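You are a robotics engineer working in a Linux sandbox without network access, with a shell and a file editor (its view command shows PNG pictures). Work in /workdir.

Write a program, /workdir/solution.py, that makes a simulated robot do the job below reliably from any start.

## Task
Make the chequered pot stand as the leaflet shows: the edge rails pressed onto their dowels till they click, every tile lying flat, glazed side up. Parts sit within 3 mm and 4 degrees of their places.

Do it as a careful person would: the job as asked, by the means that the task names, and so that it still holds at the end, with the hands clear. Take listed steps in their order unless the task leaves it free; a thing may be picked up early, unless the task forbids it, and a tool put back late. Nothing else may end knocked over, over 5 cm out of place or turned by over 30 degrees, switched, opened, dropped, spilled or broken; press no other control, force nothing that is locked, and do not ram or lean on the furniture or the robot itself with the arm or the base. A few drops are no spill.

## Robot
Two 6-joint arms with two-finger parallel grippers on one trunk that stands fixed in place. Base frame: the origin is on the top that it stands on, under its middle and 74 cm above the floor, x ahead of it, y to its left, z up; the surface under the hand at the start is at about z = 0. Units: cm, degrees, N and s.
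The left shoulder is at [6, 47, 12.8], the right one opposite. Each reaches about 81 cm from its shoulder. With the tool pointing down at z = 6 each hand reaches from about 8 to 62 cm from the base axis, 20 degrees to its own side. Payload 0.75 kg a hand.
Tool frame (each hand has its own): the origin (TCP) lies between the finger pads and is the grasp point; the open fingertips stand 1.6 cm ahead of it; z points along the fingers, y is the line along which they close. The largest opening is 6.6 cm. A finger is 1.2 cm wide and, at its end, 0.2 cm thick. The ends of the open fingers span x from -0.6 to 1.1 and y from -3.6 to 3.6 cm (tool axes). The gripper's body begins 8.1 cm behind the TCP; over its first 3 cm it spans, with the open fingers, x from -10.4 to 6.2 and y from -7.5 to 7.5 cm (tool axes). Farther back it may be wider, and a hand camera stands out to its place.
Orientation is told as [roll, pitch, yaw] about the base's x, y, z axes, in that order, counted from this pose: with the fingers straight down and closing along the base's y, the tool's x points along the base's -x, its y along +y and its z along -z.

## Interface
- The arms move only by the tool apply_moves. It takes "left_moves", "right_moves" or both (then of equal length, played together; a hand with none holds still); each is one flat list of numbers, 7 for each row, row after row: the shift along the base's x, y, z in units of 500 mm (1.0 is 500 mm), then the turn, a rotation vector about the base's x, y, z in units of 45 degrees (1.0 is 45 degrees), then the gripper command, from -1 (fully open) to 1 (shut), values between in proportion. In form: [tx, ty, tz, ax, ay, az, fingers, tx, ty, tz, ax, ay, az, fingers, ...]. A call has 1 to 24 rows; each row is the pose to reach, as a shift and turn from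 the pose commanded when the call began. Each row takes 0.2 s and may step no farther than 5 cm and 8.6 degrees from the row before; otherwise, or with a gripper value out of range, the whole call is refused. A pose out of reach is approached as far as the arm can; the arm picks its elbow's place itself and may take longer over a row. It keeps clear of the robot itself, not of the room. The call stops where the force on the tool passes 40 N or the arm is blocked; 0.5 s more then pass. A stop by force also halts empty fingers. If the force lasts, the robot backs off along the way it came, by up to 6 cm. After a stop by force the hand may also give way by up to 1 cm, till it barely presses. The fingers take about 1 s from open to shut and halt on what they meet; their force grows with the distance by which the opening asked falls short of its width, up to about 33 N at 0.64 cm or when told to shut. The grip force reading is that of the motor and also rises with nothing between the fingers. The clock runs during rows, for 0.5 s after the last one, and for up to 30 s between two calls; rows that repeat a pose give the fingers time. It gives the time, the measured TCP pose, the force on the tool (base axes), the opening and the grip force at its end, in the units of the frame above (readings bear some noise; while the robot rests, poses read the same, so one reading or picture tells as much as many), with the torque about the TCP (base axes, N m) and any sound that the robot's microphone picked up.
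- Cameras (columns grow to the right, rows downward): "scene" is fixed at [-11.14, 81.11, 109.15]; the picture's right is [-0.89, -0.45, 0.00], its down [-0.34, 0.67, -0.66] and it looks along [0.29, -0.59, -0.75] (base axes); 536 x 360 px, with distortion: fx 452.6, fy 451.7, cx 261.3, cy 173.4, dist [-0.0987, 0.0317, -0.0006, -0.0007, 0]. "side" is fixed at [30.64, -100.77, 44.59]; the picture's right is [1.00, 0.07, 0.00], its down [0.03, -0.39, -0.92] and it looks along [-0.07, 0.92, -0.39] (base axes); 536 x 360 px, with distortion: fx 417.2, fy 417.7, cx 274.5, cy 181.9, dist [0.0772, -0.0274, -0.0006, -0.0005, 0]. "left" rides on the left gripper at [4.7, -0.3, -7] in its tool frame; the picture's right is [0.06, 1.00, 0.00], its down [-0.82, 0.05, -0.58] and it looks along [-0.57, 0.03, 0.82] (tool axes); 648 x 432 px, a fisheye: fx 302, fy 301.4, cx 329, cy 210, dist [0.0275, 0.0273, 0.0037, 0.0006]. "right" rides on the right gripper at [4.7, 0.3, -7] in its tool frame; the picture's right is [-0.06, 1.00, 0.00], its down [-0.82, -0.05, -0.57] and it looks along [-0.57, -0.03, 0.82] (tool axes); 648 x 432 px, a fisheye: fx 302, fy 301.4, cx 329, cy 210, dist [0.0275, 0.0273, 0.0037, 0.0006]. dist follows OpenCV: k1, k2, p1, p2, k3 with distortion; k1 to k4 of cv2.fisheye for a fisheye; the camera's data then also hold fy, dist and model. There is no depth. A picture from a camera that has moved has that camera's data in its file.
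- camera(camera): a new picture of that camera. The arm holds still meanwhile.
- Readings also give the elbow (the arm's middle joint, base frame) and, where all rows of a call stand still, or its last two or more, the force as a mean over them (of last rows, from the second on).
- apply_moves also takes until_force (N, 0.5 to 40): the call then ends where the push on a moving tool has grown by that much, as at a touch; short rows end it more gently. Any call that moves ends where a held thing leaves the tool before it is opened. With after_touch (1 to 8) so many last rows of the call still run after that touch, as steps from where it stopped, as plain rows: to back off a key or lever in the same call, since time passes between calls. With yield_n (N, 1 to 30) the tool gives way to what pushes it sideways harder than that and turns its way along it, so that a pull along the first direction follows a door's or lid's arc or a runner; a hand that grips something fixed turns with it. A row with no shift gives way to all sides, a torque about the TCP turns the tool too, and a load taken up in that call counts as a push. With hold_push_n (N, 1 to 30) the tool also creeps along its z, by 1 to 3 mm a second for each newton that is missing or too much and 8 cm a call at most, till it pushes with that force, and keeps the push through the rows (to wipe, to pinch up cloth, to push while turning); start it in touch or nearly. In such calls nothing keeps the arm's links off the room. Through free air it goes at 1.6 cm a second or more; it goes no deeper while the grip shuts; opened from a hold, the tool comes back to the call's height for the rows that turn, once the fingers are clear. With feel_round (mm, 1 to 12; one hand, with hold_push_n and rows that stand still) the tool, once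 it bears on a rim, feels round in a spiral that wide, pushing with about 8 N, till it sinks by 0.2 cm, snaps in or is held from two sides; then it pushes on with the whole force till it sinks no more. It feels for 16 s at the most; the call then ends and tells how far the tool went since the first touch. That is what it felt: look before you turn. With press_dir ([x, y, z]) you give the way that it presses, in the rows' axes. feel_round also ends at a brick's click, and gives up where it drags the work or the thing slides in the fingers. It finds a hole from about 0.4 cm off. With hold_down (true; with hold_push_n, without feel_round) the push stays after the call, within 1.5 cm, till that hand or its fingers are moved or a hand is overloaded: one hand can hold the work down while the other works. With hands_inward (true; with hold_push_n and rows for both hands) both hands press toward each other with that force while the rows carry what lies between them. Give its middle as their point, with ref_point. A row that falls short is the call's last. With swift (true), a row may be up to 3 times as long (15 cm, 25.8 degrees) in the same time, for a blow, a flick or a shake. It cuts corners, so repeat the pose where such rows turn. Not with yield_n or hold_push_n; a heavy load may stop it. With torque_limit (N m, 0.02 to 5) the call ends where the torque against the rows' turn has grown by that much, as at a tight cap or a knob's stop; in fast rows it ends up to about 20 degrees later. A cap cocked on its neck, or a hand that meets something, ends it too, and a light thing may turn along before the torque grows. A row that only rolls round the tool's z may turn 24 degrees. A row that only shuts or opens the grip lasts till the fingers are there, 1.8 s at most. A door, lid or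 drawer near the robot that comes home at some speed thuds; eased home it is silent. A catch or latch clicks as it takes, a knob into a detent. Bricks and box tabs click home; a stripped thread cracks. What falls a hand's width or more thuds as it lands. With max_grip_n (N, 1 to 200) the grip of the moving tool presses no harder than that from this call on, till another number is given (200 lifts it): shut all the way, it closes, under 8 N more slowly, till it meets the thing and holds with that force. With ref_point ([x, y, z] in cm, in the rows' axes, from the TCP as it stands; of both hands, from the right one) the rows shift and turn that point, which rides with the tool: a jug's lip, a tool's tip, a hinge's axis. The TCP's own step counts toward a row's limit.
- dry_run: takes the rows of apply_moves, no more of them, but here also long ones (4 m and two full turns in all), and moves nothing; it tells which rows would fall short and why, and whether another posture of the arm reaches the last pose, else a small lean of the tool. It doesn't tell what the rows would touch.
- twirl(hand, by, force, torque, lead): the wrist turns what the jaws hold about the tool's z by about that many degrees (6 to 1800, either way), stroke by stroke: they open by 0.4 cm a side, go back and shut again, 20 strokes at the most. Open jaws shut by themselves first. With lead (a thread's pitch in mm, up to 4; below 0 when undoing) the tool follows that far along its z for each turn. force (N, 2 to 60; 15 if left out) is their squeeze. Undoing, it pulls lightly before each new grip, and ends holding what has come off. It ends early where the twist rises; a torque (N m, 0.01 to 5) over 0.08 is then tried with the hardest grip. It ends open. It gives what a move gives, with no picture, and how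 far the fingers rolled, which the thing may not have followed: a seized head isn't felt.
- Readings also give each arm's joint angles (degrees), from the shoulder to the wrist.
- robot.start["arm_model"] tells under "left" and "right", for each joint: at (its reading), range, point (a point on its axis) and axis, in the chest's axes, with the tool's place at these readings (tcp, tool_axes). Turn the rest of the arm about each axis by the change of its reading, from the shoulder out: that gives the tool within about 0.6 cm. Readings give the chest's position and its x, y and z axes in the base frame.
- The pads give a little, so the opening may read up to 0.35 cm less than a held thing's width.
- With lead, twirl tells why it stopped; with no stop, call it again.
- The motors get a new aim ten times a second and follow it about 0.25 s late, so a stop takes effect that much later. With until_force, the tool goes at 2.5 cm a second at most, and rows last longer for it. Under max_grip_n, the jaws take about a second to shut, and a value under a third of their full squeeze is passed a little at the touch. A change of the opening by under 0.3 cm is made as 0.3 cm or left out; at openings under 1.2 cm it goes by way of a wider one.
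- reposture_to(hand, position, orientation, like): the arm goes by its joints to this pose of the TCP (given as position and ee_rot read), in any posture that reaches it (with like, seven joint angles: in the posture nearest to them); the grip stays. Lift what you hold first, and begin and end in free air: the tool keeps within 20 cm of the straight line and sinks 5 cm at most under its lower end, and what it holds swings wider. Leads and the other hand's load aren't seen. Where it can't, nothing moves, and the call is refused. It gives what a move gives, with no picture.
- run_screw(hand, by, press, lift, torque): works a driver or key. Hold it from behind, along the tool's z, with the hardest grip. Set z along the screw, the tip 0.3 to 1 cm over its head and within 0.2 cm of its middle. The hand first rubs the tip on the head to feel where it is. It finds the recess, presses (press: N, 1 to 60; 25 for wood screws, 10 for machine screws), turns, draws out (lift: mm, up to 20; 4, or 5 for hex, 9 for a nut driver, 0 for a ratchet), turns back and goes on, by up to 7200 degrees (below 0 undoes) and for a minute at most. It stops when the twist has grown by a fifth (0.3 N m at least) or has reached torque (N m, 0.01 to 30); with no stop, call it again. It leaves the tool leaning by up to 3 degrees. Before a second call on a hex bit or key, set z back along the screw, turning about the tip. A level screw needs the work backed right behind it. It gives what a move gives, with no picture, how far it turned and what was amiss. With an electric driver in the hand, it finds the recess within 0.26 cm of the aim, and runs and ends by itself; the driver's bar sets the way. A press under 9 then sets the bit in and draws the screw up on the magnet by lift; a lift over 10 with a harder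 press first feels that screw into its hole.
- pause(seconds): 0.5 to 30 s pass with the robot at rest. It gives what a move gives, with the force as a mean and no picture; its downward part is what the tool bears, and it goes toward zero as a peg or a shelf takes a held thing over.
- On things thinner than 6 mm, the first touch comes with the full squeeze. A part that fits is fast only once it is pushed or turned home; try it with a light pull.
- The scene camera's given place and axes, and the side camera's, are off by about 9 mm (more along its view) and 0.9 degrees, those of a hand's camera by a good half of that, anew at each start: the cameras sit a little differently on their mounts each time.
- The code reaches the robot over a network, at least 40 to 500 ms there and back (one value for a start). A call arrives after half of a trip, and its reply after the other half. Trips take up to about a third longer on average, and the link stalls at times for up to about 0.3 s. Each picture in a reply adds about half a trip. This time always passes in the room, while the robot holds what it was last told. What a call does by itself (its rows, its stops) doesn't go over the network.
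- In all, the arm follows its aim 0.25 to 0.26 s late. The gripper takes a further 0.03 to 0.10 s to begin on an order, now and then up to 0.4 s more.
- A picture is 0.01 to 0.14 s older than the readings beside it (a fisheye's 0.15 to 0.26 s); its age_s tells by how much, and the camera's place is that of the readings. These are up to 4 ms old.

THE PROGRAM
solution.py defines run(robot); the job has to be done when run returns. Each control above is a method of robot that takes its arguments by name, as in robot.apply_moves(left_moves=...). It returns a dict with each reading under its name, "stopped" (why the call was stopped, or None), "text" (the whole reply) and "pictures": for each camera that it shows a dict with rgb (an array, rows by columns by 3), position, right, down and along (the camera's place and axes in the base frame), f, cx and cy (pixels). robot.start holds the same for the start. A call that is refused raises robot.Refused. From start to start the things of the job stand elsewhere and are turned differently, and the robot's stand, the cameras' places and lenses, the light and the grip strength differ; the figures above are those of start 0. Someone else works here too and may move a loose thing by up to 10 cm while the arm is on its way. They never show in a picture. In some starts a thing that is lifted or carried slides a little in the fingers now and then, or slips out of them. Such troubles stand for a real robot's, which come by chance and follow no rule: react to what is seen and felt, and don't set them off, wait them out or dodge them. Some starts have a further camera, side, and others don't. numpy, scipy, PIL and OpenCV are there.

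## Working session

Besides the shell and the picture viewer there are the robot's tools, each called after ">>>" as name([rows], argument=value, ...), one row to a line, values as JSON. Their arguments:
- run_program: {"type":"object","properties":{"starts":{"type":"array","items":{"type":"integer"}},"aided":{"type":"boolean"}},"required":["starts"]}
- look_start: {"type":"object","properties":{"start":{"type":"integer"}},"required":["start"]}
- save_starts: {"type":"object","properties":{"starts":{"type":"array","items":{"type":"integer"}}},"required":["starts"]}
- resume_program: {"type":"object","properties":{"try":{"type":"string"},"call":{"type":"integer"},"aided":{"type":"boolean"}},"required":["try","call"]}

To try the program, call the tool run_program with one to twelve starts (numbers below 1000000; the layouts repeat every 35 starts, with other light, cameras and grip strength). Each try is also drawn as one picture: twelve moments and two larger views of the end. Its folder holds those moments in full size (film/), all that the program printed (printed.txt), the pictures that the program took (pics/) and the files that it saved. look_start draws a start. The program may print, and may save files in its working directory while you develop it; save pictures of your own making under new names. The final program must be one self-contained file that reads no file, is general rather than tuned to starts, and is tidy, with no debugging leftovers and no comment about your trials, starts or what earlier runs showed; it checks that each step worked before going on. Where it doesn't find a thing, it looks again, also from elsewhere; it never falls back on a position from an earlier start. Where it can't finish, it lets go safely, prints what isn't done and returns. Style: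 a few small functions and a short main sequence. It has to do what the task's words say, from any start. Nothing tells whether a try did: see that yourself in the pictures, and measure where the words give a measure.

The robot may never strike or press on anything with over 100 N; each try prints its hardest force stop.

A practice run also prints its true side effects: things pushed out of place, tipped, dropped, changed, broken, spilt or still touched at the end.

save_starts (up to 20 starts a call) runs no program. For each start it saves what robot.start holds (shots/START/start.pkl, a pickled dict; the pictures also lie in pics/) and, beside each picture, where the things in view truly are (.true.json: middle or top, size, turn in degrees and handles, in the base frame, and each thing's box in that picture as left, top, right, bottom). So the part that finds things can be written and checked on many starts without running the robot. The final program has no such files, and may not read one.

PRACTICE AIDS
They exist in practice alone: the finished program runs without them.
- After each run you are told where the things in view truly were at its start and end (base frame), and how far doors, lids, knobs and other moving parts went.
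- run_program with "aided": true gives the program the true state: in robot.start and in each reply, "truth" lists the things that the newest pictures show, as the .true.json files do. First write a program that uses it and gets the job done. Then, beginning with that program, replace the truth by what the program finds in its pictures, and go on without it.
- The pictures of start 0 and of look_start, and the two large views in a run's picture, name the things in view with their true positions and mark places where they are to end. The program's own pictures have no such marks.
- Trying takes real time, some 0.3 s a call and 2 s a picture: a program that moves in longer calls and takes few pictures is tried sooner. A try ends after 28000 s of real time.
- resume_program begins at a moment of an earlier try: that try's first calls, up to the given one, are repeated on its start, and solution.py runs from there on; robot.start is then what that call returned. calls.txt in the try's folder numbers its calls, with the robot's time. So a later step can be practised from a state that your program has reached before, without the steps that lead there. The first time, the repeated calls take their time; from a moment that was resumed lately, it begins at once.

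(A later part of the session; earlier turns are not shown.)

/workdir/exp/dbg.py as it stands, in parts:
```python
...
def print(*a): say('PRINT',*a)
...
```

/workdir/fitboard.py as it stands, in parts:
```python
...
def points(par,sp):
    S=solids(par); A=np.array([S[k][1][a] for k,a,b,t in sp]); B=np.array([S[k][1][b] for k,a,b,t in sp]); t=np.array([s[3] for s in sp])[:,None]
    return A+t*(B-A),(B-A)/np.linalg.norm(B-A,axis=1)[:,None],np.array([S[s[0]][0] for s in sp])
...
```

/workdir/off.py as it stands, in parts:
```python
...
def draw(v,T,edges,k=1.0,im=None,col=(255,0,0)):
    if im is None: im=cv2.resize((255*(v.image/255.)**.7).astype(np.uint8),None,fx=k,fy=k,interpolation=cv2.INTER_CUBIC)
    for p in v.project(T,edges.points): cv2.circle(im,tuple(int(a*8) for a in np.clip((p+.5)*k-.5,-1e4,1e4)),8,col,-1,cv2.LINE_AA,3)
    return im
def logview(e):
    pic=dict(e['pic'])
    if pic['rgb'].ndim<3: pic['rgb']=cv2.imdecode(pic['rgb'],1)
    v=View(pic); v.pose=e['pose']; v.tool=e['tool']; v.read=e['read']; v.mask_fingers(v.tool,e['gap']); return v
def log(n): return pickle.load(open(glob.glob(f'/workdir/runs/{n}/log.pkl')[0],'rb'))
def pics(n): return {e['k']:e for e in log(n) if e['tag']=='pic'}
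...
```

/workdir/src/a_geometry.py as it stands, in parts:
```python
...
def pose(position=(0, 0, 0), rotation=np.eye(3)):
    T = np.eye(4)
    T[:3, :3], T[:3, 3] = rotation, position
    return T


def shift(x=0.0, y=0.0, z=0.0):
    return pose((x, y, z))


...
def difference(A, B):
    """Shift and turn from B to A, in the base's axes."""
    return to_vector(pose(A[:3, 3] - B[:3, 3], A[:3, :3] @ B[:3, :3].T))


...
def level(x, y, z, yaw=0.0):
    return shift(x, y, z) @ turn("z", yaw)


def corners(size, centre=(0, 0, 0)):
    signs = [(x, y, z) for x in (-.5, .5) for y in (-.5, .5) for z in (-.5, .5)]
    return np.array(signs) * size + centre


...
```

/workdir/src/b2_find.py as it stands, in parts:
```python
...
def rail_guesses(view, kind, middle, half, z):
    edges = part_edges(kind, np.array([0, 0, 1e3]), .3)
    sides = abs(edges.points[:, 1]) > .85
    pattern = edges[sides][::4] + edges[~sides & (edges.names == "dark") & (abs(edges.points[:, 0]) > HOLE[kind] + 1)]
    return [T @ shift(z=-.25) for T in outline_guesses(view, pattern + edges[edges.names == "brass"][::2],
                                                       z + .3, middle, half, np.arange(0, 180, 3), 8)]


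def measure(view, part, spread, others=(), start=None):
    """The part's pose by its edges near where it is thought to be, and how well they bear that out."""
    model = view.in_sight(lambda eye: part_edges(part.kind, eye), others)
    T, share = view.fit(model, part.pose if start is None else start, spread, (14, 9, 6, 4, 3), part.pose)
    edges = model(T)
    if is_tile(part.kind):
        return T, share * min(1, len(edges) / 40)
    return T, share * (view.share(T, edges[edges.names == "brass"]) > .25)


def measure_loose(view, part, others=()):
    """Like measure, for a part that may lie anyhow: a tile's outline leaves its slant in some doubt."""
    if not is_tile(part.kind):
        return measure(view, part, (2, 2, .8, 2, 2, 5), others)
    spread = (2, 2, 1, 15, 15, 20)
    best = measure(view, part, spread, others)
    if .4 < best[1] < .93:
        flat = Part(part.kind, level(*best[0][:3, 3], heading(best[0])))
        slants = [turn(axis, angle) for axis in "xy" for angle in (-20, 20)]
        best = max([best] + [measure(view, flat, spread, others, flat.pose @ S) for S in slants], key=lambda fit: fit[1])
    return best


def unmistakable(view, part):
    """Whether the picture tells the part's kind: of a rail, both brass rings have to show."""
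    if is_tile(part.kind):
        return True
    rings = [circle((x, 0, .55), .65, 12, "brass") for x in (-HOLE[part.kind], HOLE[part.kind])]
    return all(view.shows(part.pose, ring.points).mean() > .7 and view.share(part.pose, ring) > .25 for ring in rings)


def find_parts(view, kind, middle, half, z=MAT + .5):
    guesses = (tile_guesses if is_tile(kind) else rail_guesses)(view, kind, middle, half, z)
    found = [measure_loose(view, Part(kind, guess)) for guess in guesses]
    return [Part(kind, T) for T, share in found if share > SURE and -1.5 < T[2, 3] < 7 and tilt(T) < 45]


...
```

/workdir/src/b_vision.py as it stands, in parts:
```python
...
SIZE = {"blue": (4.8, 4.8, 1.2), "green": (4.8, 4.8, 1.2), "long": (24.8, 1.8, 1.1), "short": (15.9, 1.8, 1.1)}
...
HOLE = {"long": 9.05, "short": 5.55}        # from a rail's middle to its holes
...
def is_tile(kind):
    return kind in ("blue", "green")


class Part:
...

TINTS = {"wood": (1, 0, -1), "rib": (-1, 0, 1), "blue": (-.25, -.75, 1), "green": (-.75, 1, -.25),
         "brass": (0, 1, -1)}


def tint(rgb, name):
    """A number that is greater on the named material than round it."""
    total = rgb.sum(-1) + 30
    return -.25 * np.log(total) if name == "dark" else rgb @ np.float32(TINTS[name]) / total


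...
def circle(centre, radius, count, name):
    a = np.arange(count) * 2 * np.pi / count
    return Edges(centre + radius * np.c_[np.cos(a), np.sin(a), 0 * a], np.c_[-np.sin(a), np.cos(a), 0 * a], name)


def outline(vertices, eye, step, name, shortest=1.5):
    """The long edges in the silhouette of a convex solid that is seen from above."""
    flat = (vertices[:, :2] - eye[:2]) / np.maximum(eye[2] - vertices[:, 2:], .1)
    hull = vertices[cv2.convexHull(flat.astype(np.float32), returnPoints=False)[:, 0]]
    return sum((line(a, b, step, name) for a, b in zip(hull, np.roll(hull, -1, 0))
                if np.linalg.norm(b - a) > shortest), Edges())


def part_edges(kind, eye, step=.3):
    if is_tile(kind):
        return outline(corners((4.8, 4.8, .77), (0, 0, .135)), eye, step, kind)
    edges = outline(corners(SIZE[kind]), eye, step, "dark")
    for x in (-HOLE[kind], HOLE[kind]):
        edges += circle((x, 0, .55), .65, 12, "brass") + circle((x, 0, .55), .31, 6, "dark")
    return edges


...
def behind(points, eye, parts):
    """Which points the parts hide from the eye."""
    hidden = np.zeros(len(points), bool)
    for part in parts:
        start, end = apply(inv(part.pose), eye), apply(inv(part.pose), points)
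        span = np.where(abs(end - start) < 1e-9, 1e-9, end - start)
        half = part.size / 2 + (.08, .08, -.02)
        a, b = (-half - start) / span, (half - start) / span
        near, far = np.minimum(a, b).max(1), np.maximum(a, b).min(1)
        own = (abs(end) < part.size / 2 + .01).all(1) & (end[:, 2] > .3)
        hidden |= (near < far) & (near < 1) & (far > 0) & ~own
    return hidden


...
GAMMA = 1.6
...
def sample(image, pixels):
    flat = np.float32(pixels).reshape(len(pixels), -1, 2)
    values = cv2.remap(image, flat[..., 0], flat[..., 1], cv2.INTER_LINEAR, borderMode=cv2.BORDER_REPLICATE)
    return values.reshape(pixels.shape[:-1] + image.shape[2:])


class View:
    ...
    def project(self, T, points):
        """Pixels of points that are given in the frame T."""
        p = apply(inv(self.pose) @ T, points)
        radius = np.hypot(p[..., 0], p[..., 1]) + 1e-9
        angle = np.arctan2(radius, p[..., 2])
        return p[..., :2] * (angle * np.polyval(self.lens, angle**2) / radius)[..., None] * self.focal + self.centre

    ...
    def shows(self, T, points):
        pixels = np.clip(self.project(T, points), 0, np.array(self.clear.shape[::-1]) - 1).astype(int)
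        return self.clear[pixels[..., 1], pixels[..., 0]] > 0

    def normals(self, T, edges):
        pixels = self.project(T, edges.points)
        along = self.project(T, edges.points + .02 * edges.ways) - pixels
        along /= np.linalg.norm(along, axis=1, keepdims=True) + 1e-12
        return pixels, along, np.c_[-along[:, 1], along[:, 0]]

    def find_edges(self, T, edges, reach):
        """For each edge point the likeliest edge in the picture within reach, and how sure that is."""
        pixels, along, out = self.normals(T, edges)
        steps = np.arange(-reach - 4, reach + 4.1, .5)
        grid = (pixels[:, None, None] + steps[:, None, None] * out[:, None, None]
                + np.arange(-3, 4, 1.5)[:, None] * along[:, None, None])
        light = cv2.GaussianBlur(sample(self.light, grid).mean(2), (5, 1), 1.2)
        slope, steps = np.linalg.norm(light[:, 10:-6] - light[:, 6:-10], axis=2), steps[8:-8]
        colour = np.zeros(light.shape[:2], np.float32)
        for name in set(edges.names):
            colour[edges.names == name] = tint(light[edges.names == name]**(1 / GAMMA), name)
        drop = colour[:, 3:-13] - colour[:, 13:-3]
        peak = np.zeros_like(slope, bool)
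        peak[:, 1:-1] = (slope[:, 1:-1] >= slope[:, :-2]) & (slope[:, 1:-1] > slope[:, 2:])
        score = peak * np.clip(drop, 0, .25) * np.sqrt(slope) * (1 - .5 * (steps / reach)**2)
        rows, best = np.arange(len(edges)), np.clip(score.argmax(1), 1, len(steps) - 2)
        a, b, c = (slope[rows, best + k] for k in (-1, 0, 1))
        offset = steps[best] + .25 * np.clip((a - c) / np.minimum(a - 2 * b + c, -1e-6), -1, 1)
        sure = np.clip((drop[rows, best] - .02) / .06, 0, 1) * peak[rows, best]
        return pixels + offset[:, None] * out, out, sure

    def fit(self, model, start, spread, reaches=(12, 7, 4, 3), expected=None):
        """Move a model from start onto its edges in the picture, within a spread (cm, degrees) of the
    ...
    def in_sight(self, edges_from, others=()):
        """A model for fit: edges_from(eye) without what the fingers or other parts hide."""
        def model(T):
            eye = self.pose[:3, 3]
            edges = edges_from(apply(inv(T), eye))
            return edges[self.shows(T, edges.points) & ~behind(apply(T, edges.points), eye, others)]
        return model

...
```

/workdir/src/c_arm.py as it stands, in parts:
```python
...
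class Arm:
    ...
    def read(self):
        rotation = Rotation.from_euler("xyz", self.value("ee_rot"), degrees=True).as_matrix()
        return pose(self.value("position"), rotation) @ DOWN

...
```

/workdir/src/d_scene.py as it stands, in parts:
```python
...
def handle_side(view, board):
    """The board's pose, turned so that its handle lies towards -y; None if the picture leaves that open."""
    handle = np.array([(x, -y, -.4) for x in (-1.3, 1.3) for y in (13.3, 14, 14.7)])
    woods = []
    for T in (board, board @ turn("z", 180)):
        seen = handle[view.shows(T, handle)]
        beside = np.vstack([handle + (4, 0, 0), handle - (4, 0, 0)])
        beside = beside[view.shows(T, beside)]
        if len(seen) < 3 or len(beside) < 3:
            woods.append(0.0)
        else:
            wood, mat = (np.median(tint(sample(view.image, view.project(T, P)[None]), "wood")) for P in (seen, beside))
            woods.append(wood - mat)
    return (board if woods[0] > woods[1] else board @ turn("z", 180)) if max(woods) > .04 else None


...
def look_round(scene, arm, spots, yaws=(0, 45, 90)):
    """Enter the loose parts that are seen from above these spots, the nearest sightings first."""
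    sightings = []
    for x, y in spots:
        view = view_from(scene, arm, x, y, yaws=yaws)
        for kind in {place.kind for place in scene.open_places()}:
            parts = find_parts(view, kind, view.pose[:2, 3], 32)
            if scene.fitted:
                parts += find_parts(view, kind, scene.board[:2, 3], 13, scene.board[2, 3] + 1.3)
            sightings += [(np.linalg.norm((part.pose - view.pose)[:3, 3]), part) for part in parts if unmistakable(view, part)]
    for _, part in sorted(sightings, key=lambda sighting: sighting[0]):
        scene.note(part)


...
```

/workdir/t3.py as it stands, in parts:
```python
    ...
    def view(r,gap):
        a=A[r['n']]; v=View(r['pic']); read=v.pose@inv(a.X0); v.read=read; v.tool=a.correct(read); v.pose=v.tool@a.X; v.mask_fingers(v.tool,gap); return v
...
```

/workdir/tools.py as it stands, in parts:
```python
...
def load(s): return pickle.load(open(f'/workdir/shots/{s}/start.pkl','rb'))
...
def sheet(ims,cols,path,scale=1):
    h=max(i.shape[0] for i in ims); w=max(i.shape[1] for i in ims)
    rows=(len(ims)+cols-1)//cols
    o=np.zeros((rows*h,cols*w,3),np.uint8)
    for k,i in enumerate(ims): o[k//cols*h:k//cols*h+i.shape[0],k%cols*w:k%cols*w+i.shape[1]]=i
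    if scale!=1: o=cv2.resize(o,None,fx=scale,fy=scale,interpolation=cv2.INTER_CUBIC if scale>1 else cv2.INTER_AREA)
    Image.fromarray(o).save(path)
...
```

View /workdir/v/a.png

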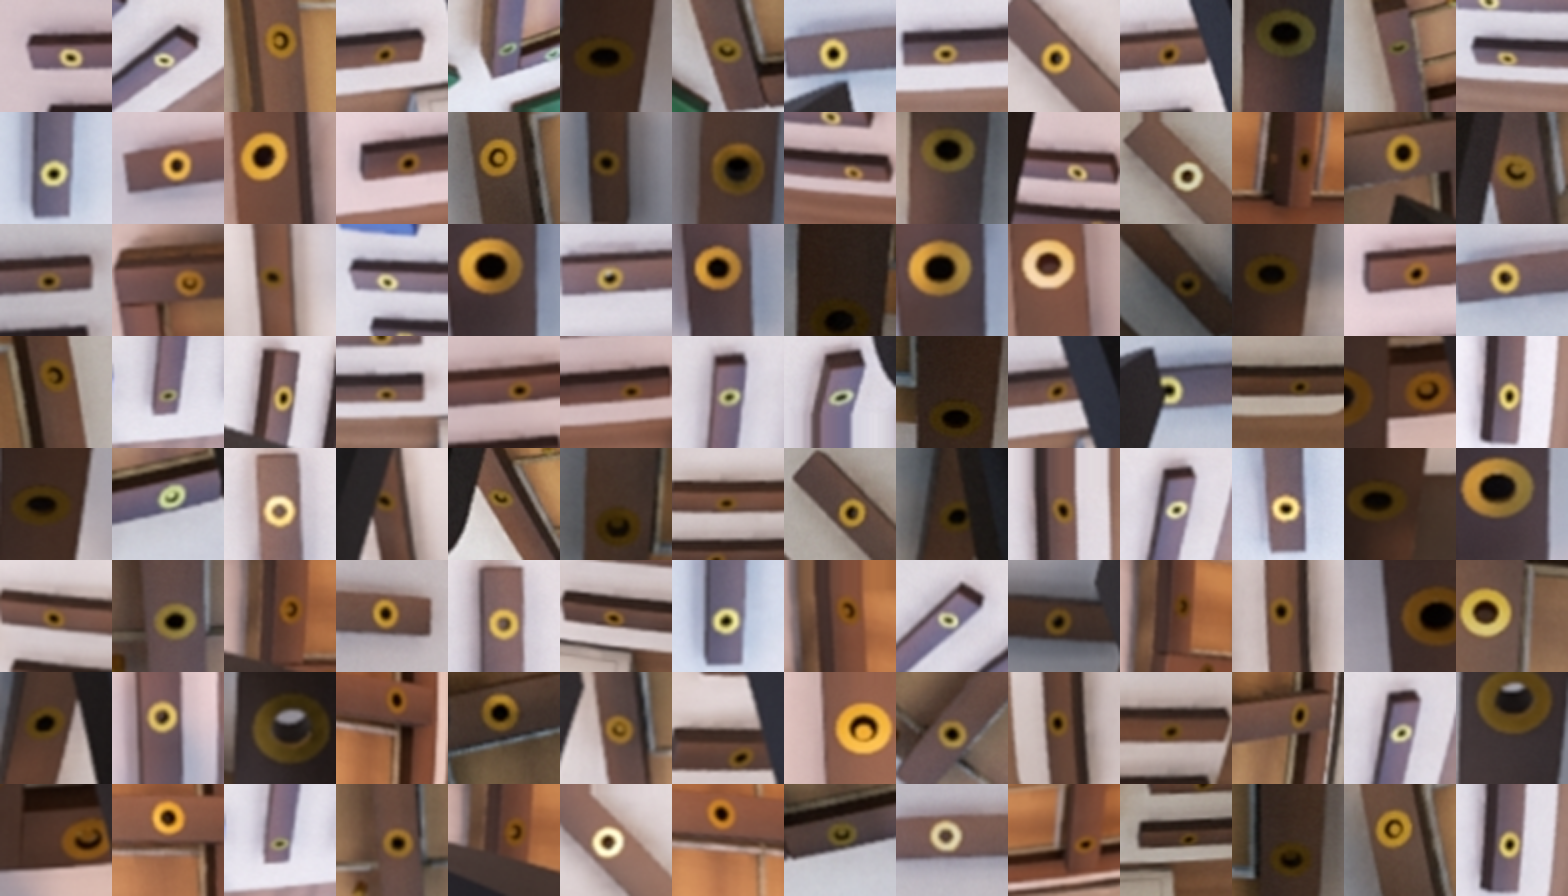

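```bash
cd /workdir; cat > /tmp/ds.py <<'E'
exec(open('/workdir/off.py').read())
import os
out=[]
for d in sorted(glob.glob('/workdir/runs/*/log.pkl')):
    try: L=pickle.load(open(d,'rb'))
    except Exception as ex: print(d,ex); continue
    n=0
    for e in L:
        if isinstance(e,dict) and e.get('tag')=='pic' and e.get('truth') and 'pose' in e and 'gap' in e:
            n+=1
    print(d,len(L),n)
E
python3 /tmp/ds.py
```

```text
/workdir/runs/004_start0/log.pkl 13 0
/workdir/runs/005_start0/log.pkl 76 0
/workdir/runs/005_start1/log.pkl 76 0
/workdir/runs/008_start0/log.pkl 61 0
/workdir/runs/008_start1/log.pkl 61 0
/workdir/runs/009_start2/log.pkl 6 2
/workdir/runs/010_start2/log.pkl 50 20
/workdir/runs/011_start2/log.pkl 72 24
/workdir/runs/012_start2/log.pkl 44 7
/workdir/runs/013_start2/log.pkl 18 4
/workdir/runs/014_start2/log.pkl 18 4
/workdir/runs/015_start2/log.pkl 18 4
/workdir/runs/016_start2/log.pkl 180 0
/workdir/runs/017_start2/log.pkl 33 4
/workdir/runs/018_start2/log.pkl 25 4
/workdir/runs/019_start0/log.pkl 1048 458
/workdir/runs/019_start2/log.pkl 256 79
```

```bash
cd /workdir; python3 - <<'E'
import re
p='/workdir/src/b_vision.py'; s=open(p).read()
s=s.replace('''TINTS = {"wood": (1, 0, -1), "rib": (-1, 0, 1), "blue": (-.25, -.75, 1), "green": (-.75, 1, -.25),
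         "brass": (0, 1, -1)}


def tint(rgb, name):
    """A number that is greater on the named material than round it."""
    total = rgb.sum(-1) + 30
    return -.25 * np.log(total) if name == "dark" else rgb @ np.float32(TINTS[name]) / total
''','''TINTS = {"wood": (1, 0, -1, 0), "rib": (-1, 0, 1, 0), "blue": (-.25, -.75, 1, 0), "green": (-.75, 1, -.25, 0),
         "dark": (0, 0, 0, -.25), "rail": (0, -.8, .8, -.25), "brass": (0, 1, -1, .08)}


def tint(rgb, name):
    """A number that is greater on the named material than round it: a weighted sum of hue and brightness."""
    total = rgb.sum(-1) + 30
    return rgb @ np.float32(TINTS[name][:3]) / total + TINTS[name][3] * np.log(total)
''')
s=s.replace('''edges = outline(corners(SIZE[kind]), eye, step, "dark")''','''edges = outline(corners(SIZE[kind]), eye, step, "rail")''')
open(p,'w').write(s)
p='/workdir/src/b2_find.py'; s=open(p).read()
s=s.replace('''(edges.names == "dark") & (abs(edges.points[:, 0]) > HOLE[kind] + 1)]''','''(edges.names == "rail")]''')
open(p,'w').write(s)
E
cat > /tmp/a.py <<'E'
exec(open('/workdir/off.py').read())
def ringv(view,kind,T):
    out=[]
    for x in (-HOLE[kind],HOLE[kind]):
        ring=circle((x,0,.55),.48,10,'brass').points
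        beside=np.array([(x+a,b,.55) for a in (-1.5,-1.1,1.1,1.5) for b in (-.3,.3)])
        if view.shows(T,ring).mean()>.6:
            ring=ring[view.shows(T,ring)]; beside=beside[view.shows(T,beside)]
            f=lambda P:tint(sample(view.image,view.project(T,P)[None]),'brass')
            out.append(round(float(np.median(f(ring))-np.median(f(beside))),3) if len(beside) else np.nan)
    return out
res={}
rings=[];false=[]
for run in ('019_start2','019_start0','010_start2','011_start2'):
    for e in log(run):
        if e.get('tag')!='pic' or not e.get('truth') or e.get('k',0)>80 or (e.get('k',9)<9): continue
        if run[:3]!='019' : continue
        v=logview(e)
        for t in e['truth']:
            kind=t['name'].split()[0]
            if kind not in('long','short') or t['tilt']>2: continue
            T0=level(*t['centre'],t['yaw'] if kind=='long' else t['yaw']+90)
            if np.linalg.norm(T0[:3,3]-v.pose[:3,3])>40 or t['centre'][2]>5: continue
            grp='mat' if t['centre'][2]<2 else 'fitted' if t['centre'][2]<3.6 else 'ribs'
            for nm,tt in (('old',(0,0,0,-.25)),('a',(0,-.8,.8,-.25)),('b',(0,-.5,.5,-.25)),('c',(0,-1.2,1.2,-.3)),('d',(.3,-1.3,1,-.3))):
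                TINTS['rail']=tt
                model=v.in_sight(lambda eye: part_edges(kind,eye))
                if len(model(T0))<80: continue
                T,s=v.fit(model,T0,(2,2,.8,2,2,5),(14,9,6,4,3),T0)
                res.setdefault((grp,nm),[]).append((s,*difference(T,T0)[:3]))
                if nm=='a' and s>.6:
                    rings+= [(r,run,e['k'],grp) for r in ringv(v,kind,T)]; false+=ringv(v,kind,T@shift(3.2))+ringv(v,kind,T@shift(-2.5))
for k in sorted(res):
    a=np.array(res[k]); print(k,len(a),'share pct',np.percentile(a[:,0],(5,25,50)),'err',np.median(a[:,1:],0),a[:,1:].std(0))
print(sorted(rings)[:25]); print(len(rings),np.nanpercentile(false,(50,75,90,95,99)))
E
python3 /tmp/a.py
```

```text
('fitted', 'a') 42 share pct [0.77 0.85 0.9 ] err [ 0.22  0.28 -0.28] [0.72 0.54 0.72]
('fitted', 'b') 42 share pct [0.56 0.86 0.9 ] err [ 0.17  0.43 -0.28] [0.73 0.55 0.72]
('fitted', 'c') 42 share pct [0.77 0.85 0.91] err [ 0.22  0.29 -0.28] [0.72 0.54 0.72]
('fitted', 'd') 42 share pct [0.58 0.86 0.91] err [ 0.17  0.43 -0.28] [0.73 0.55 0.72]
('fitted', 'old') 42 share pct [0.49 0.84 0.88] err [ 0.11  0.43 -0.21] [0.73 0.54 0.71]
('mat', 'a') 78 share pct [0.91 0.94 0.97] err [ 0.02 -0.2  -0.1 ] [0.27 0.39 0.2 ]
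('mat', 'b') 78 share pct [0.91 0.95 0.97] err [ 0.02 -0.2  -0.1 ] [0.27 0.39 0.2 ]
('mat', 'c') 78 share pct [0.9  0.94 0.96] err [ 0.02 -0.2  -0.1 ] [0.27 0.39 0.2 ]
('mat', 'd') 78 share pct [0.91 0.94 0.97] err [ 0.02 -0.2  -0.1 ] [0.27 0.39 0.2 ]
('mat', 'old') 78 share pct [0.91 0.95 0.98] err [ 0.02 -0.2  -0.1 ] [0.27 0.39 0.2 ]
('ribs', 'a') 20 share pct [0.53 0.64 0.89] err [ 0.28 -0.01 -0.02] [0.26 0.37 0.28]
('ribs', 'b') 20 share pct [0.51 0.62 0.89] err [ 0.28 -0.01 -0.02] [0.26 0.36 0.27]
('ribs', 'c') 20 share pct [0.54 0.7  0.89] err [ 0.28 -0.01 -0.02] [0.26 0.39 0.31]
('ribs', 'd') 20 share pct [0.56 0.7  0.89] err [ 0.28 -0.01 -0.02] [0.26 0.38 0.3 ]
('ribs', 'old') 20 share pct [0.47 0.58 0.89] err [ 0.34 -0.01 -0.02] [0.26 0.35 0.25]
[(0.012, '019_start0', 76, 'fitted'), (0.041, '019_start0', 29, 'mat'), (0.049, '019_start2', 17, 'mat'), (0.054, '019_start0', 29, 'mat'), (0.055, '019_start0', 24, 'mat'), (0.061, '019_start2', 60, 'fitted'), (0.062, '019_start2', 79, 'fitted'), (0.067, '019_start2', 13, 'mat'), (0.069, '019_start0', 17, 'mat'), (0.078, '019_start0', 13, 'mat'), (0.081, '019_start2', 76, 'fitted'), (0.083, '019_start0', 11, 'mat'), (0.086, '019_start2', 57, 'fitted'), (0.089, '019_start2', 11, 'mat'), (0.093, '019_start2', 11, 'mat'), (0.093, '019_start2', 13, 'mat'), (0.093, '019_start2', 15, 'mat'), (0.096, '019_start0', 11, 'mat'), (0.096, '019_start0', 65, 'ribs'), (0.097, '019_start0', 29, 'mat'), (0.098, '019_start0', 31, 'mat'), (0.098, '019_start0', 67, 'mat'), (0.099, '019_start0', 66, 'mat'), (0.1, '019_start2', 30, 'mat'), (0.101, '019_start0', 80, 'ribs')]
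180 [-0.    0.    0.01  0.01  0.03]
```

```bash
cd /workdir; cat > /tmp/a.py <<'E'
exec(open('/workdir/off.py').read())
ims=[]
for run,ks in (('019_start2',(42,43,44)),('019_start0',(51,52,53))):
    P=pics(run)
    for k in ks:
        e=P[k]; v=logview(e)
        im=cv2.resize(v.image.astype(np.uint8),None,fx=1,fy=1)
        for t in e['truth']:
            kind=t['name'].split()[0]
            if kind not in('long','short') or t['centre'][2]<3.7: continue
            T0=level(*t['centre'],t['yaw'] if kind=='long' else t['yaw']+90)
            model=v.in_sight(lambda eye: part_edges(kind,eye))
            T,s=v.fit(model,T0,(2,2,.8,2,2,5),(14,9,6,4,3),T0)
            ed=model(T)
            if len(ed)<10: continue
            f,out,sure=v.find_edges(T,ed,3); px=v.project(T,ed.points); ok=(sure>.3)&(np.linalg.norm(f-px,axis=1)<1.4)
            print(run,k,s,difference(T,T0))
            m=ed.names=='rail'
            ins=sample(v.image,(px-3*out)[None])[0][m]; ou=sample(v.image,(px+3*out)[None])[0][m]
            for i in range(0,m.sum(),max(1,m.sum()//6)): print('    ',ins[i].round(),ou[i].round(),sure[m][i].round(2))
            draw(v,T,ed[ok],1,im,(0,255,0)); draw(v,T,ed[~ok],1,im,(255,0,0))
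        ims.append(im)
sheet(ims,3,'/workdir/v/a.png')
E
python3 /tmp/a.py
```

```text
019_start2 42 0.4889586567878723 [-0.04  0.52  0.27 -0.05  0.27  0.46]
     [115.  86.  70.] [96. 66. 48.] 0.0
     [89. 65. 52.] [88. 62. 47.] 0.0
     [77. 56. 46.] [62. 44. 30.] 0.0
     [12.  9.  8.] [60. 47. 41.] 1.0
     [36. 29. 27.] [92. 89. 84.] 1.0
     [90. 71. 60.] [133. 117. 108.] 1.0
019_start2 43 0.7645837664604187 [0.11 0.58 0.2  0.19 0.13 0.17]
     [97. 71. 58.] [26. 16. 10.] 0.0
     [85. 62. 50.] [97. 68. 50.] 0.45
     [86. 62. 48.] [108.  77.  53.] 0.93
     [59. 47. 41.] [90. 81. 70.] 1.0
     [64. 49. 45.] [100.  87.  70.] 1.0
     [68. 54. 52.] [97. 81. 66.] 1.0
     [94. 71. 65.] [93. 66. 56.] 0.0
019_start0 51 0.5623447299003601 [ 0.42 -0.47 -0.34  0.04  0.11 -1.29]
     [123.  86.  71.] [113.  81.  67.] 0.0
     [128.  94.  79.] [122.  93.  80.] 0.0
     [94. 71. 66.] [70. 48. 38.] 0.0
     [99. 82. 85.] [177. 183. 197.] 1.0
     [90. 70. 70.] [112. 103.  99.] 1.0
     [107.  88.  80.] [134. 126. 123.] 0.76
     [108.  82.  61.] [166. 128.  93.] 1.0
019_start0 52 0.5938656330108643 [ 0.18 -0.31 -0.03  0.52  0.74 -0.12]
     [104.  73.  60.] [135.  90.  53.] 1.0
     [131.  95.  80.] [152. 109.  81.] 0.53
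     [97. 74. 67.] [75. 57. 45.] 0.0
     [102.  84.  87.] [156. 151. 162.] 1.0
     [99. 73. 62.] [105.  90.  80.] 0.36
     [153. 109.  88.] [148. 126. 108.] 0.0
     [122.  83.  66.] [209. 190. 177.] 1.0
```

View /workdir/v/a.png

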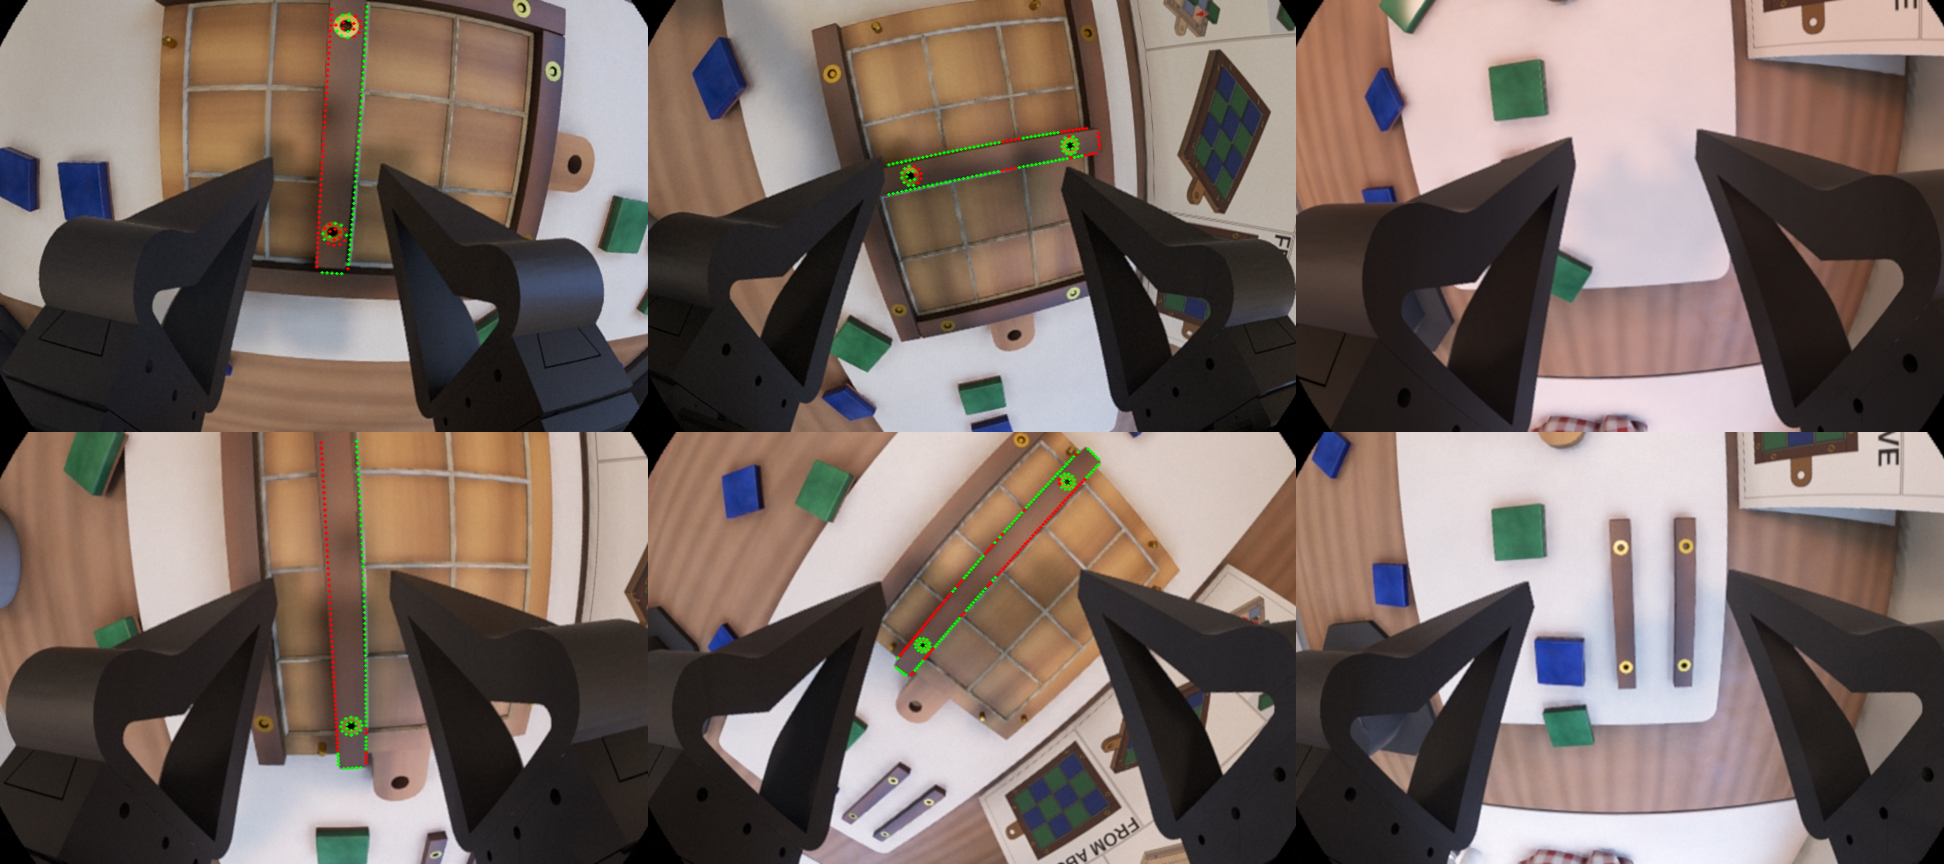

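```bash
cd /workdir; python3 - <<'E'
p='/workdir/src/b_vision.py'; s=open(p).read()
s=s.replace('''        drop = colour[:, 3:-13] - colour[:, 13:-3]
''','''        drop = colour[:, 3:-13] - colour[:, 13:-3]
        drop = np.maximum(drop, -.6 * drop * (edges.names == "rail")[:, None])     # a shadow beside a rail is darker
''')
open(p,'w').write(s)
p='/workdir/src/b2_find.py'; s=open(p).read()
a=s.index('def measure(view'); b=s.index('def measure_loose')
s=s[:a]+'''def rings(view, kind, T):
    """For each of a rail's holes that is in sight, whether there is brass round it."""
    found = []
    for x in (-HOLE[kind], HOLE[kind]):
        ring = circle((x, 0, .55), .48, 10, "brass").points
        beside = np.array([(x + dx, y, .55) for dx in (-1.5, -1.1, 1.1, 1.5) for y in (-.3, .3)])
        ring, beside = ring[view.shows(T, ring)], beside[view.shows(T, beside)]
        if len(ring) > 5 and len(beside) > 1:
            found.append(view.tint_at(T, ring, "brass") - view.tint_at(T, beside, "brass") > .035)
    return found


def measure(view, part, spread, others=(), start=None):
    """The part's pose by its edges near where it is thought to be, and how well they bear that out."""
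    model = view.in_sight(lambda eye: part_edges(part.kind, eye), others)
    T, share = view.fit(model, part.pose if start is None else start, spread, (14, 9, 6, 4, 3), part.pose)
    return T, share * (min(1, len(model(T)) / 40) if is_tile(part.kind) else any(rings(view, part.kind, T)))


'''+s[b:]
a=s.index('def unmistakable'); b=s.index('def find_parts')
s=s[:a]+s[b:]
open(p,'w').write(s)
p='/workdir/src/b_vision.py'; s=open(p).read()
s=s.replace('''    def normals(self, T, edges):''','''    def tint_at(self, T, points, name):
        return np.median(tint(sample(self.image, self.project(T, points)[None]), name))

    def normals(self, T, edges):''')
open(p,'w').write(s)
p='/workdir/src/d_scene.py'; s=open(p).read()
s=s.replace('''            wood, mat = (np.median(tint(sample(view.image, view.project(T, P)[None]), "wood")) for P in (seen, beside))
            woods.append(wood - mat)
''','''            woods.append(view.tint_at(T, seen, "wood") - view.tint_at(T, beside, "wood"))
''')
s=s.replace('''for part in parts if unmistakable(view, part)]''','''for part in parts
                          if is_tile(kind) or sum(rings(view, kind, part.pose)) == 2]''')
open(p,'w').write(s)
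E
cat > /tmp/a.py <<'E'
exec(open('/workdir/off.py').read())
res={}; det={}
for run in ('019_start2','019_start0'):
    for e in log(run):
        if e.get('tag')!='pic' or not e.get('truth') or e.get('k',0)>80 or (e.get('k',9)<9): continue
        v=logview(e); tr=[]
        for t in e['truth']:
            kind=t['name'].split()[0]
            if kind not in('long','short'): continue
            T0=level(*t['centre'],t['yaw'] if kind=='long' else t['yaw']+90); tr.append((kind,T0))
            if np.linalg.norm(T0[:3,3]-v.pose[:3,3])>40 or t['centre'][2]>5: continue
            grp='mat' if t['centre'][2]<2 else 'fitted' if t['centre'][2]<3.6 else 'ribs'
            if len(v.in_sight(lambda eye: part_edges(kind,eye))(T0))<80: continue
            T,s=measure_loose(v,Part(kind,T0))
            res.setdefault(grp,[]).append((s,*difference(T,T0)[:3]))
            if s<.7: print(run,e['k'],kind,grp,round(s,2),rings(v,kind,T),difference(T,T0))
        if e['where'] in('survey','search','recover') :
            for kind in ('long','short'):
                ps=find_parts(v,kind,v.pose[:2,3],32)+find_parts(v,kind,e['scene']['board'][:2,3],13,4.1)
                for p in ps:
                    if sum(rings(v,kind,p.pose))==2:
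                        d=min([np.linalg.norm((T-p.pose)[:3,3]) for k,T in tr if k==kind]+[99])
                        det.setdefault(d<1.5,[]).append((run,e['k'],kind,p.pose[:3,3].round(1),round(d,1)))
for k in sorted(res):
    a=np.array(res[k]); print(k,len(a),'share pct',np.percentile(a[:,0],(5,25,50)),'err',np.median(a[:,1:],0),a[:,1:].std(0))
print(len(det[True])); 
for d in det.get(False,[]): print(d)
E
time python3 /tmp/a.py
```

```text
019_start2 18 long mat 0.0 [] [-0.27  0.51 -0.19  0.44  0.63  0.28]
019_start2 29 long fitted 0.0 [] [-1.9  -0.48 -1.26  0.11 -1.13  0.27]
019_start2 42 short ribs 0.51 [np.True_, np.True_] [-0.03  0.52  0.27 -0.06  0.43  0.43]
019_start2 48 long fitted 0.0 [] [ 1.65 -0.02 -1.4   0.05  1.6   0.51]
019_start2 48 short ribs 0.52 [np.True_, np.True_] [-0.41  0.85  0.56 -0.49 -0.74  0.5 ]
019_start2 49 short ribs 0.46 [np.True_, np.True_] [-0.02  0.51  0.33 -0.1   0.1   0.63]
019_start2 50 short ribs 0.58 [np.True_, np.False_] [ 0.08  0.63 -0.48 -0.18 -0.23  1.72]
019_start2 56 short ribs 0.0 [] [ 0.01  0.08  0.13  0.1  -0.08  0.73]
019_start2 67 long fitted 0.0 [] [ 1.75 -0.02 -1.43  0.02  1.65  0.55]
019_start2 67 short ribs 0.53 [np.True_, np.True_] [-0.38  0.82  0.58 -0.48 -0.73  0.5 ]
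019_start2 68 short ribs 0.44 [np.True_, np.True_] [-0.01  0.51  0.41 -0.08  0.13  0.62]
019_start2 75 short ribs 0.0 [] [ 0.55  0.11  0.19  0.13 -0.05  0.73]
019_start2 79 short ribs 0.67 [np.True_, np.True_] [-0.52  0.72  0.8  -0.72 -0.52  0.37]
019_start0 51 long ribs 0.59 [np.True_] [ 0.42 -0.47 -0.34  0.05  0.11 -1.28]
019_start0 52 long ribs 0.65 [np.True_, np.True_] [ 0.19 -0.32 -0.02  0.64  0.76 -0.03]
019_start0 57 long ribs 0.0 [] [ 0.45  0.   -0.1   0.28  0.01  0.17]
019_start0 58 long ribs 0.55 [np.True_] [ 0.54 -0.16  0.03  0.02 -0.27 -1.39]
019_start0 63 long ribs 0.0 [] [ 0.39  0.   -0.21 -0.    0.    0.04]
019_start0 64 long ribs 0.44 [np.True_] [ 0.4  -0.23  0.01 -0.08 -0.13  0.44]
019_start0 65 long ribs 0.65 [np.True_] [ 0.46 -0.45  0.39 -0.16 -0.33 -1.23]
019_start0 70 long ribs 0.57 [np.True_, np.True_] [ 0.17 -0.26 -0.03 -0.26  1.03 -0.1 ]
fitted 42 share pct [0.04 0.85 0.88] err [ 0.22  0.28 -0.28] [0.68 0.54 0.7 ]
mat 78 share pct [0.9  0.94 0.97] err [ 0.02 -0.2  -0.1 ] [0.27 0.39 0.2 ]
ribs 33 share pct [0.   0.52 0.67] err [0.11 0.29 0.11] [0.31 0.4  0.33]
70
real	1m31.499s
user	1m30.506s
sys	0m0.750s
```

```bash
cd /workdir; python3 - <<'E'
p='/workdir/src/b_vision.py'; s=open(p).read()
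s=s.replace('''        drop = np.maximum(drop, -.6 * drop * (edges.names == "rail")[:, None])     # a shadow beside a rail is darker
''','''        shade = np.log(light**(1 / GAMMA) + 10)     # beside a rail there may be shadow, so any change counts
        drop = np.maximum(drop, .13 * np.linalg.norm(shade[:, 3:-13] - shade[:, 13:-3], axis=2) * (edges.names == "rail")[:, None])
''')
open(p,'w').write(s)
E
sed -i 's/if e\[.where.\] in(.survey.,.search.,.recover.) :/if 0:/; s/^print(len(det.*//' /tmp/a.py; time python3 /tmp/a.py
```

```text
019_start2 18 long mat 0.0 [] [-0.27  0.51 -0.19  0.39  0.64  0.3 ]
019_start2 29 long fitted 0.0 [] [-1.9  -0.48 -1.26  0.11 -1.13  0.27]
019_start2 42 short ribs 0.5 [np.True_, np.True_] [ 0.03  0.5   0.07 -0.05 -0.01  0.46]
019_start2 48 long fitted 0.0 [] [ 0.43 -0.01 -0.24 -0.08  0.27  0.69]
019_start2 48 short ribs 0.53 [np.True_, np.True_] [-0.42  0.84  0.57 -0.51 -0.79  0.49]
019_start2 49 short ribs 0.5 [np.True_, np.True_] [ 0.06  0.52  0.12 -0.    0.21  0.65]
019_start2 50 short ribs 0.42 [np.False_, np.True_] [-0.05 -0.41 -0.2  -0.    0.17  1.51]
019_start2 53 long fitted 0.53 [np.True_] [-0.37  0.95  0.   -0.35  0.01  0.39]
019_start2 54 short ribs 0.48 [np.False_, np.True_] [ 0.88  0.28  0.02 -0.13 -0.12 -0.6 ]
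019_start2 56 short ribs 0.0 [] [ 0.01  0.09  0.12  0.1  -0.08  0.73]
019_start2 60 long fitted 0.0 [np.False_] [-1.32  1.49  1.64 -0.51 -1.68  0.08]
019_start2 60 long fitted 0.51 [np.True_] [ 0.18  0.91  0.01  0.05  0.06 -2.24]
019_start2 67 long fitted 0.0 [] [ 0.48 -0.   -0.22 -0.09  0.27  0.7 ]
019_start2 67 short ribs 0.46 [np.False_, np.True_] [ 0.08  0.87  0.32 -0.28 -0.01  0.67]
019_start2 68 short ribs 0.49 [np.True_, np.True_] [0.07 0.53 0.12 0.06 0.17 0.63]
019_start2 75 short ribs 0.0 [] [ 0.56  0.12  0.18  0.13 -0.05  0.73]
019_start2 79 long fitted 0.0 [np.False_] [-1.27  1.5   1.59 -0.46 -1.64  0.09]
019_start2 79 short ribs 0.68 [np.True_, np.True_] [-0.53  0.71  0.81 -0.74 -0.53  0.37]
019_start0 57 long ribs 0.0 [] [ 0.63  0.01 -0.07 -0.29  0.    3.5 ]
019_start0 58 long ribs 0.61 [np.True_] [ 0.54 -0.16  0.05  0.05 -0.28 -1.4 ]
019_start0 63 long ribs 0.0 [] [ 0.39  0.   -0.21 -0.    0.    0.04]
019_start0 64 long ribs 0.54 [np.True_] [ 0.35 -0.14 -0.15 -0.1   0.53  0.77]
019_start0 65 long ribs 0.65 [np.True_] [ 0.46 -0.44  0.38 -0.15 -0.31 -1.23]
019_start0 70 long ribs 0.64 [np.True_, np.True_] [ 0.18 -0.27 -0.03 -0.18  0.96 -0.08]
019_start0 71 long ribs 0.69 [np.True_] [ 0.37  0.01  0.45 -0.07 -0.4   0.65]
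019_start0 76 long ribs 0.69 [np.True_, np.True_] [ 0.25 -0.14  0.03  0.21  0.09  0.6 ]
fitted 42 share pct [0.   0.85 0.89] err [ 0.1   0.43 -0.09] [0.51 0.6  0.68]
mat 78 share pct [0.91 0.95 0.98] err [ 0.02 -0.19 -0.1 ] [0.27 0.39 0.21]
ribs 33 share pct [0.   0.5  0.69] err [0.18 0.09 0.07] [0.33 0.39 0.27]
real	0m5.247s
user	0m5.210s
sys	0m0.212s
```

```bash
cd /workdir; cat > /tmp/b.py <<'E'
exec(open('/workdir/off.py').read())
ims=[]
for run,k,x0,y0 in (('019_start2',42,280,0),('019_start2',49,280,0),('019_start2',48,280,0),('019_start0',51,290,60)):
        P=pics(run)
        e=P[k]; v=logview(e)
        for t in e['truth']:
            kind=t['name'].split()[0]
            if kind not in('long','short') or t['centre'][2]<3.7: continue
            T0=level(*t['centre'],t['yaw'] if kind=='long' else t['yaw']+90)
            model=v.in_sight(lambda eye: part_edges(kind,eye))
            T,s=v.fit(model,T0,(2,2,.8,2,2,5),(14,9,6,4,3),T0)
            ed=model(T)
            f,out,sure=v.find_edges(T,ed,3); px=v.project(T,ed.points); ok=(sure>.3)&(np.linalg.norm(f-px,axis=1)<1.4)
            im=draw(v,T,ed[ok],3,None,(0,255,0)); draw(v,T,ed[~ok],3,im,(255,0,0))
            c=px.mean(0); x0=int(np.clip(c[0]-75,0,490)); y0=int(np.clip(c[1]-150,0,132))
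            ims.append(im[y0*3:y0*3+900,x0*3:x0*3+450])
sheet(ims,4,'/workdir/v/a.png')
E
python3 /tmp/b.py
```

```text
(no output)
```

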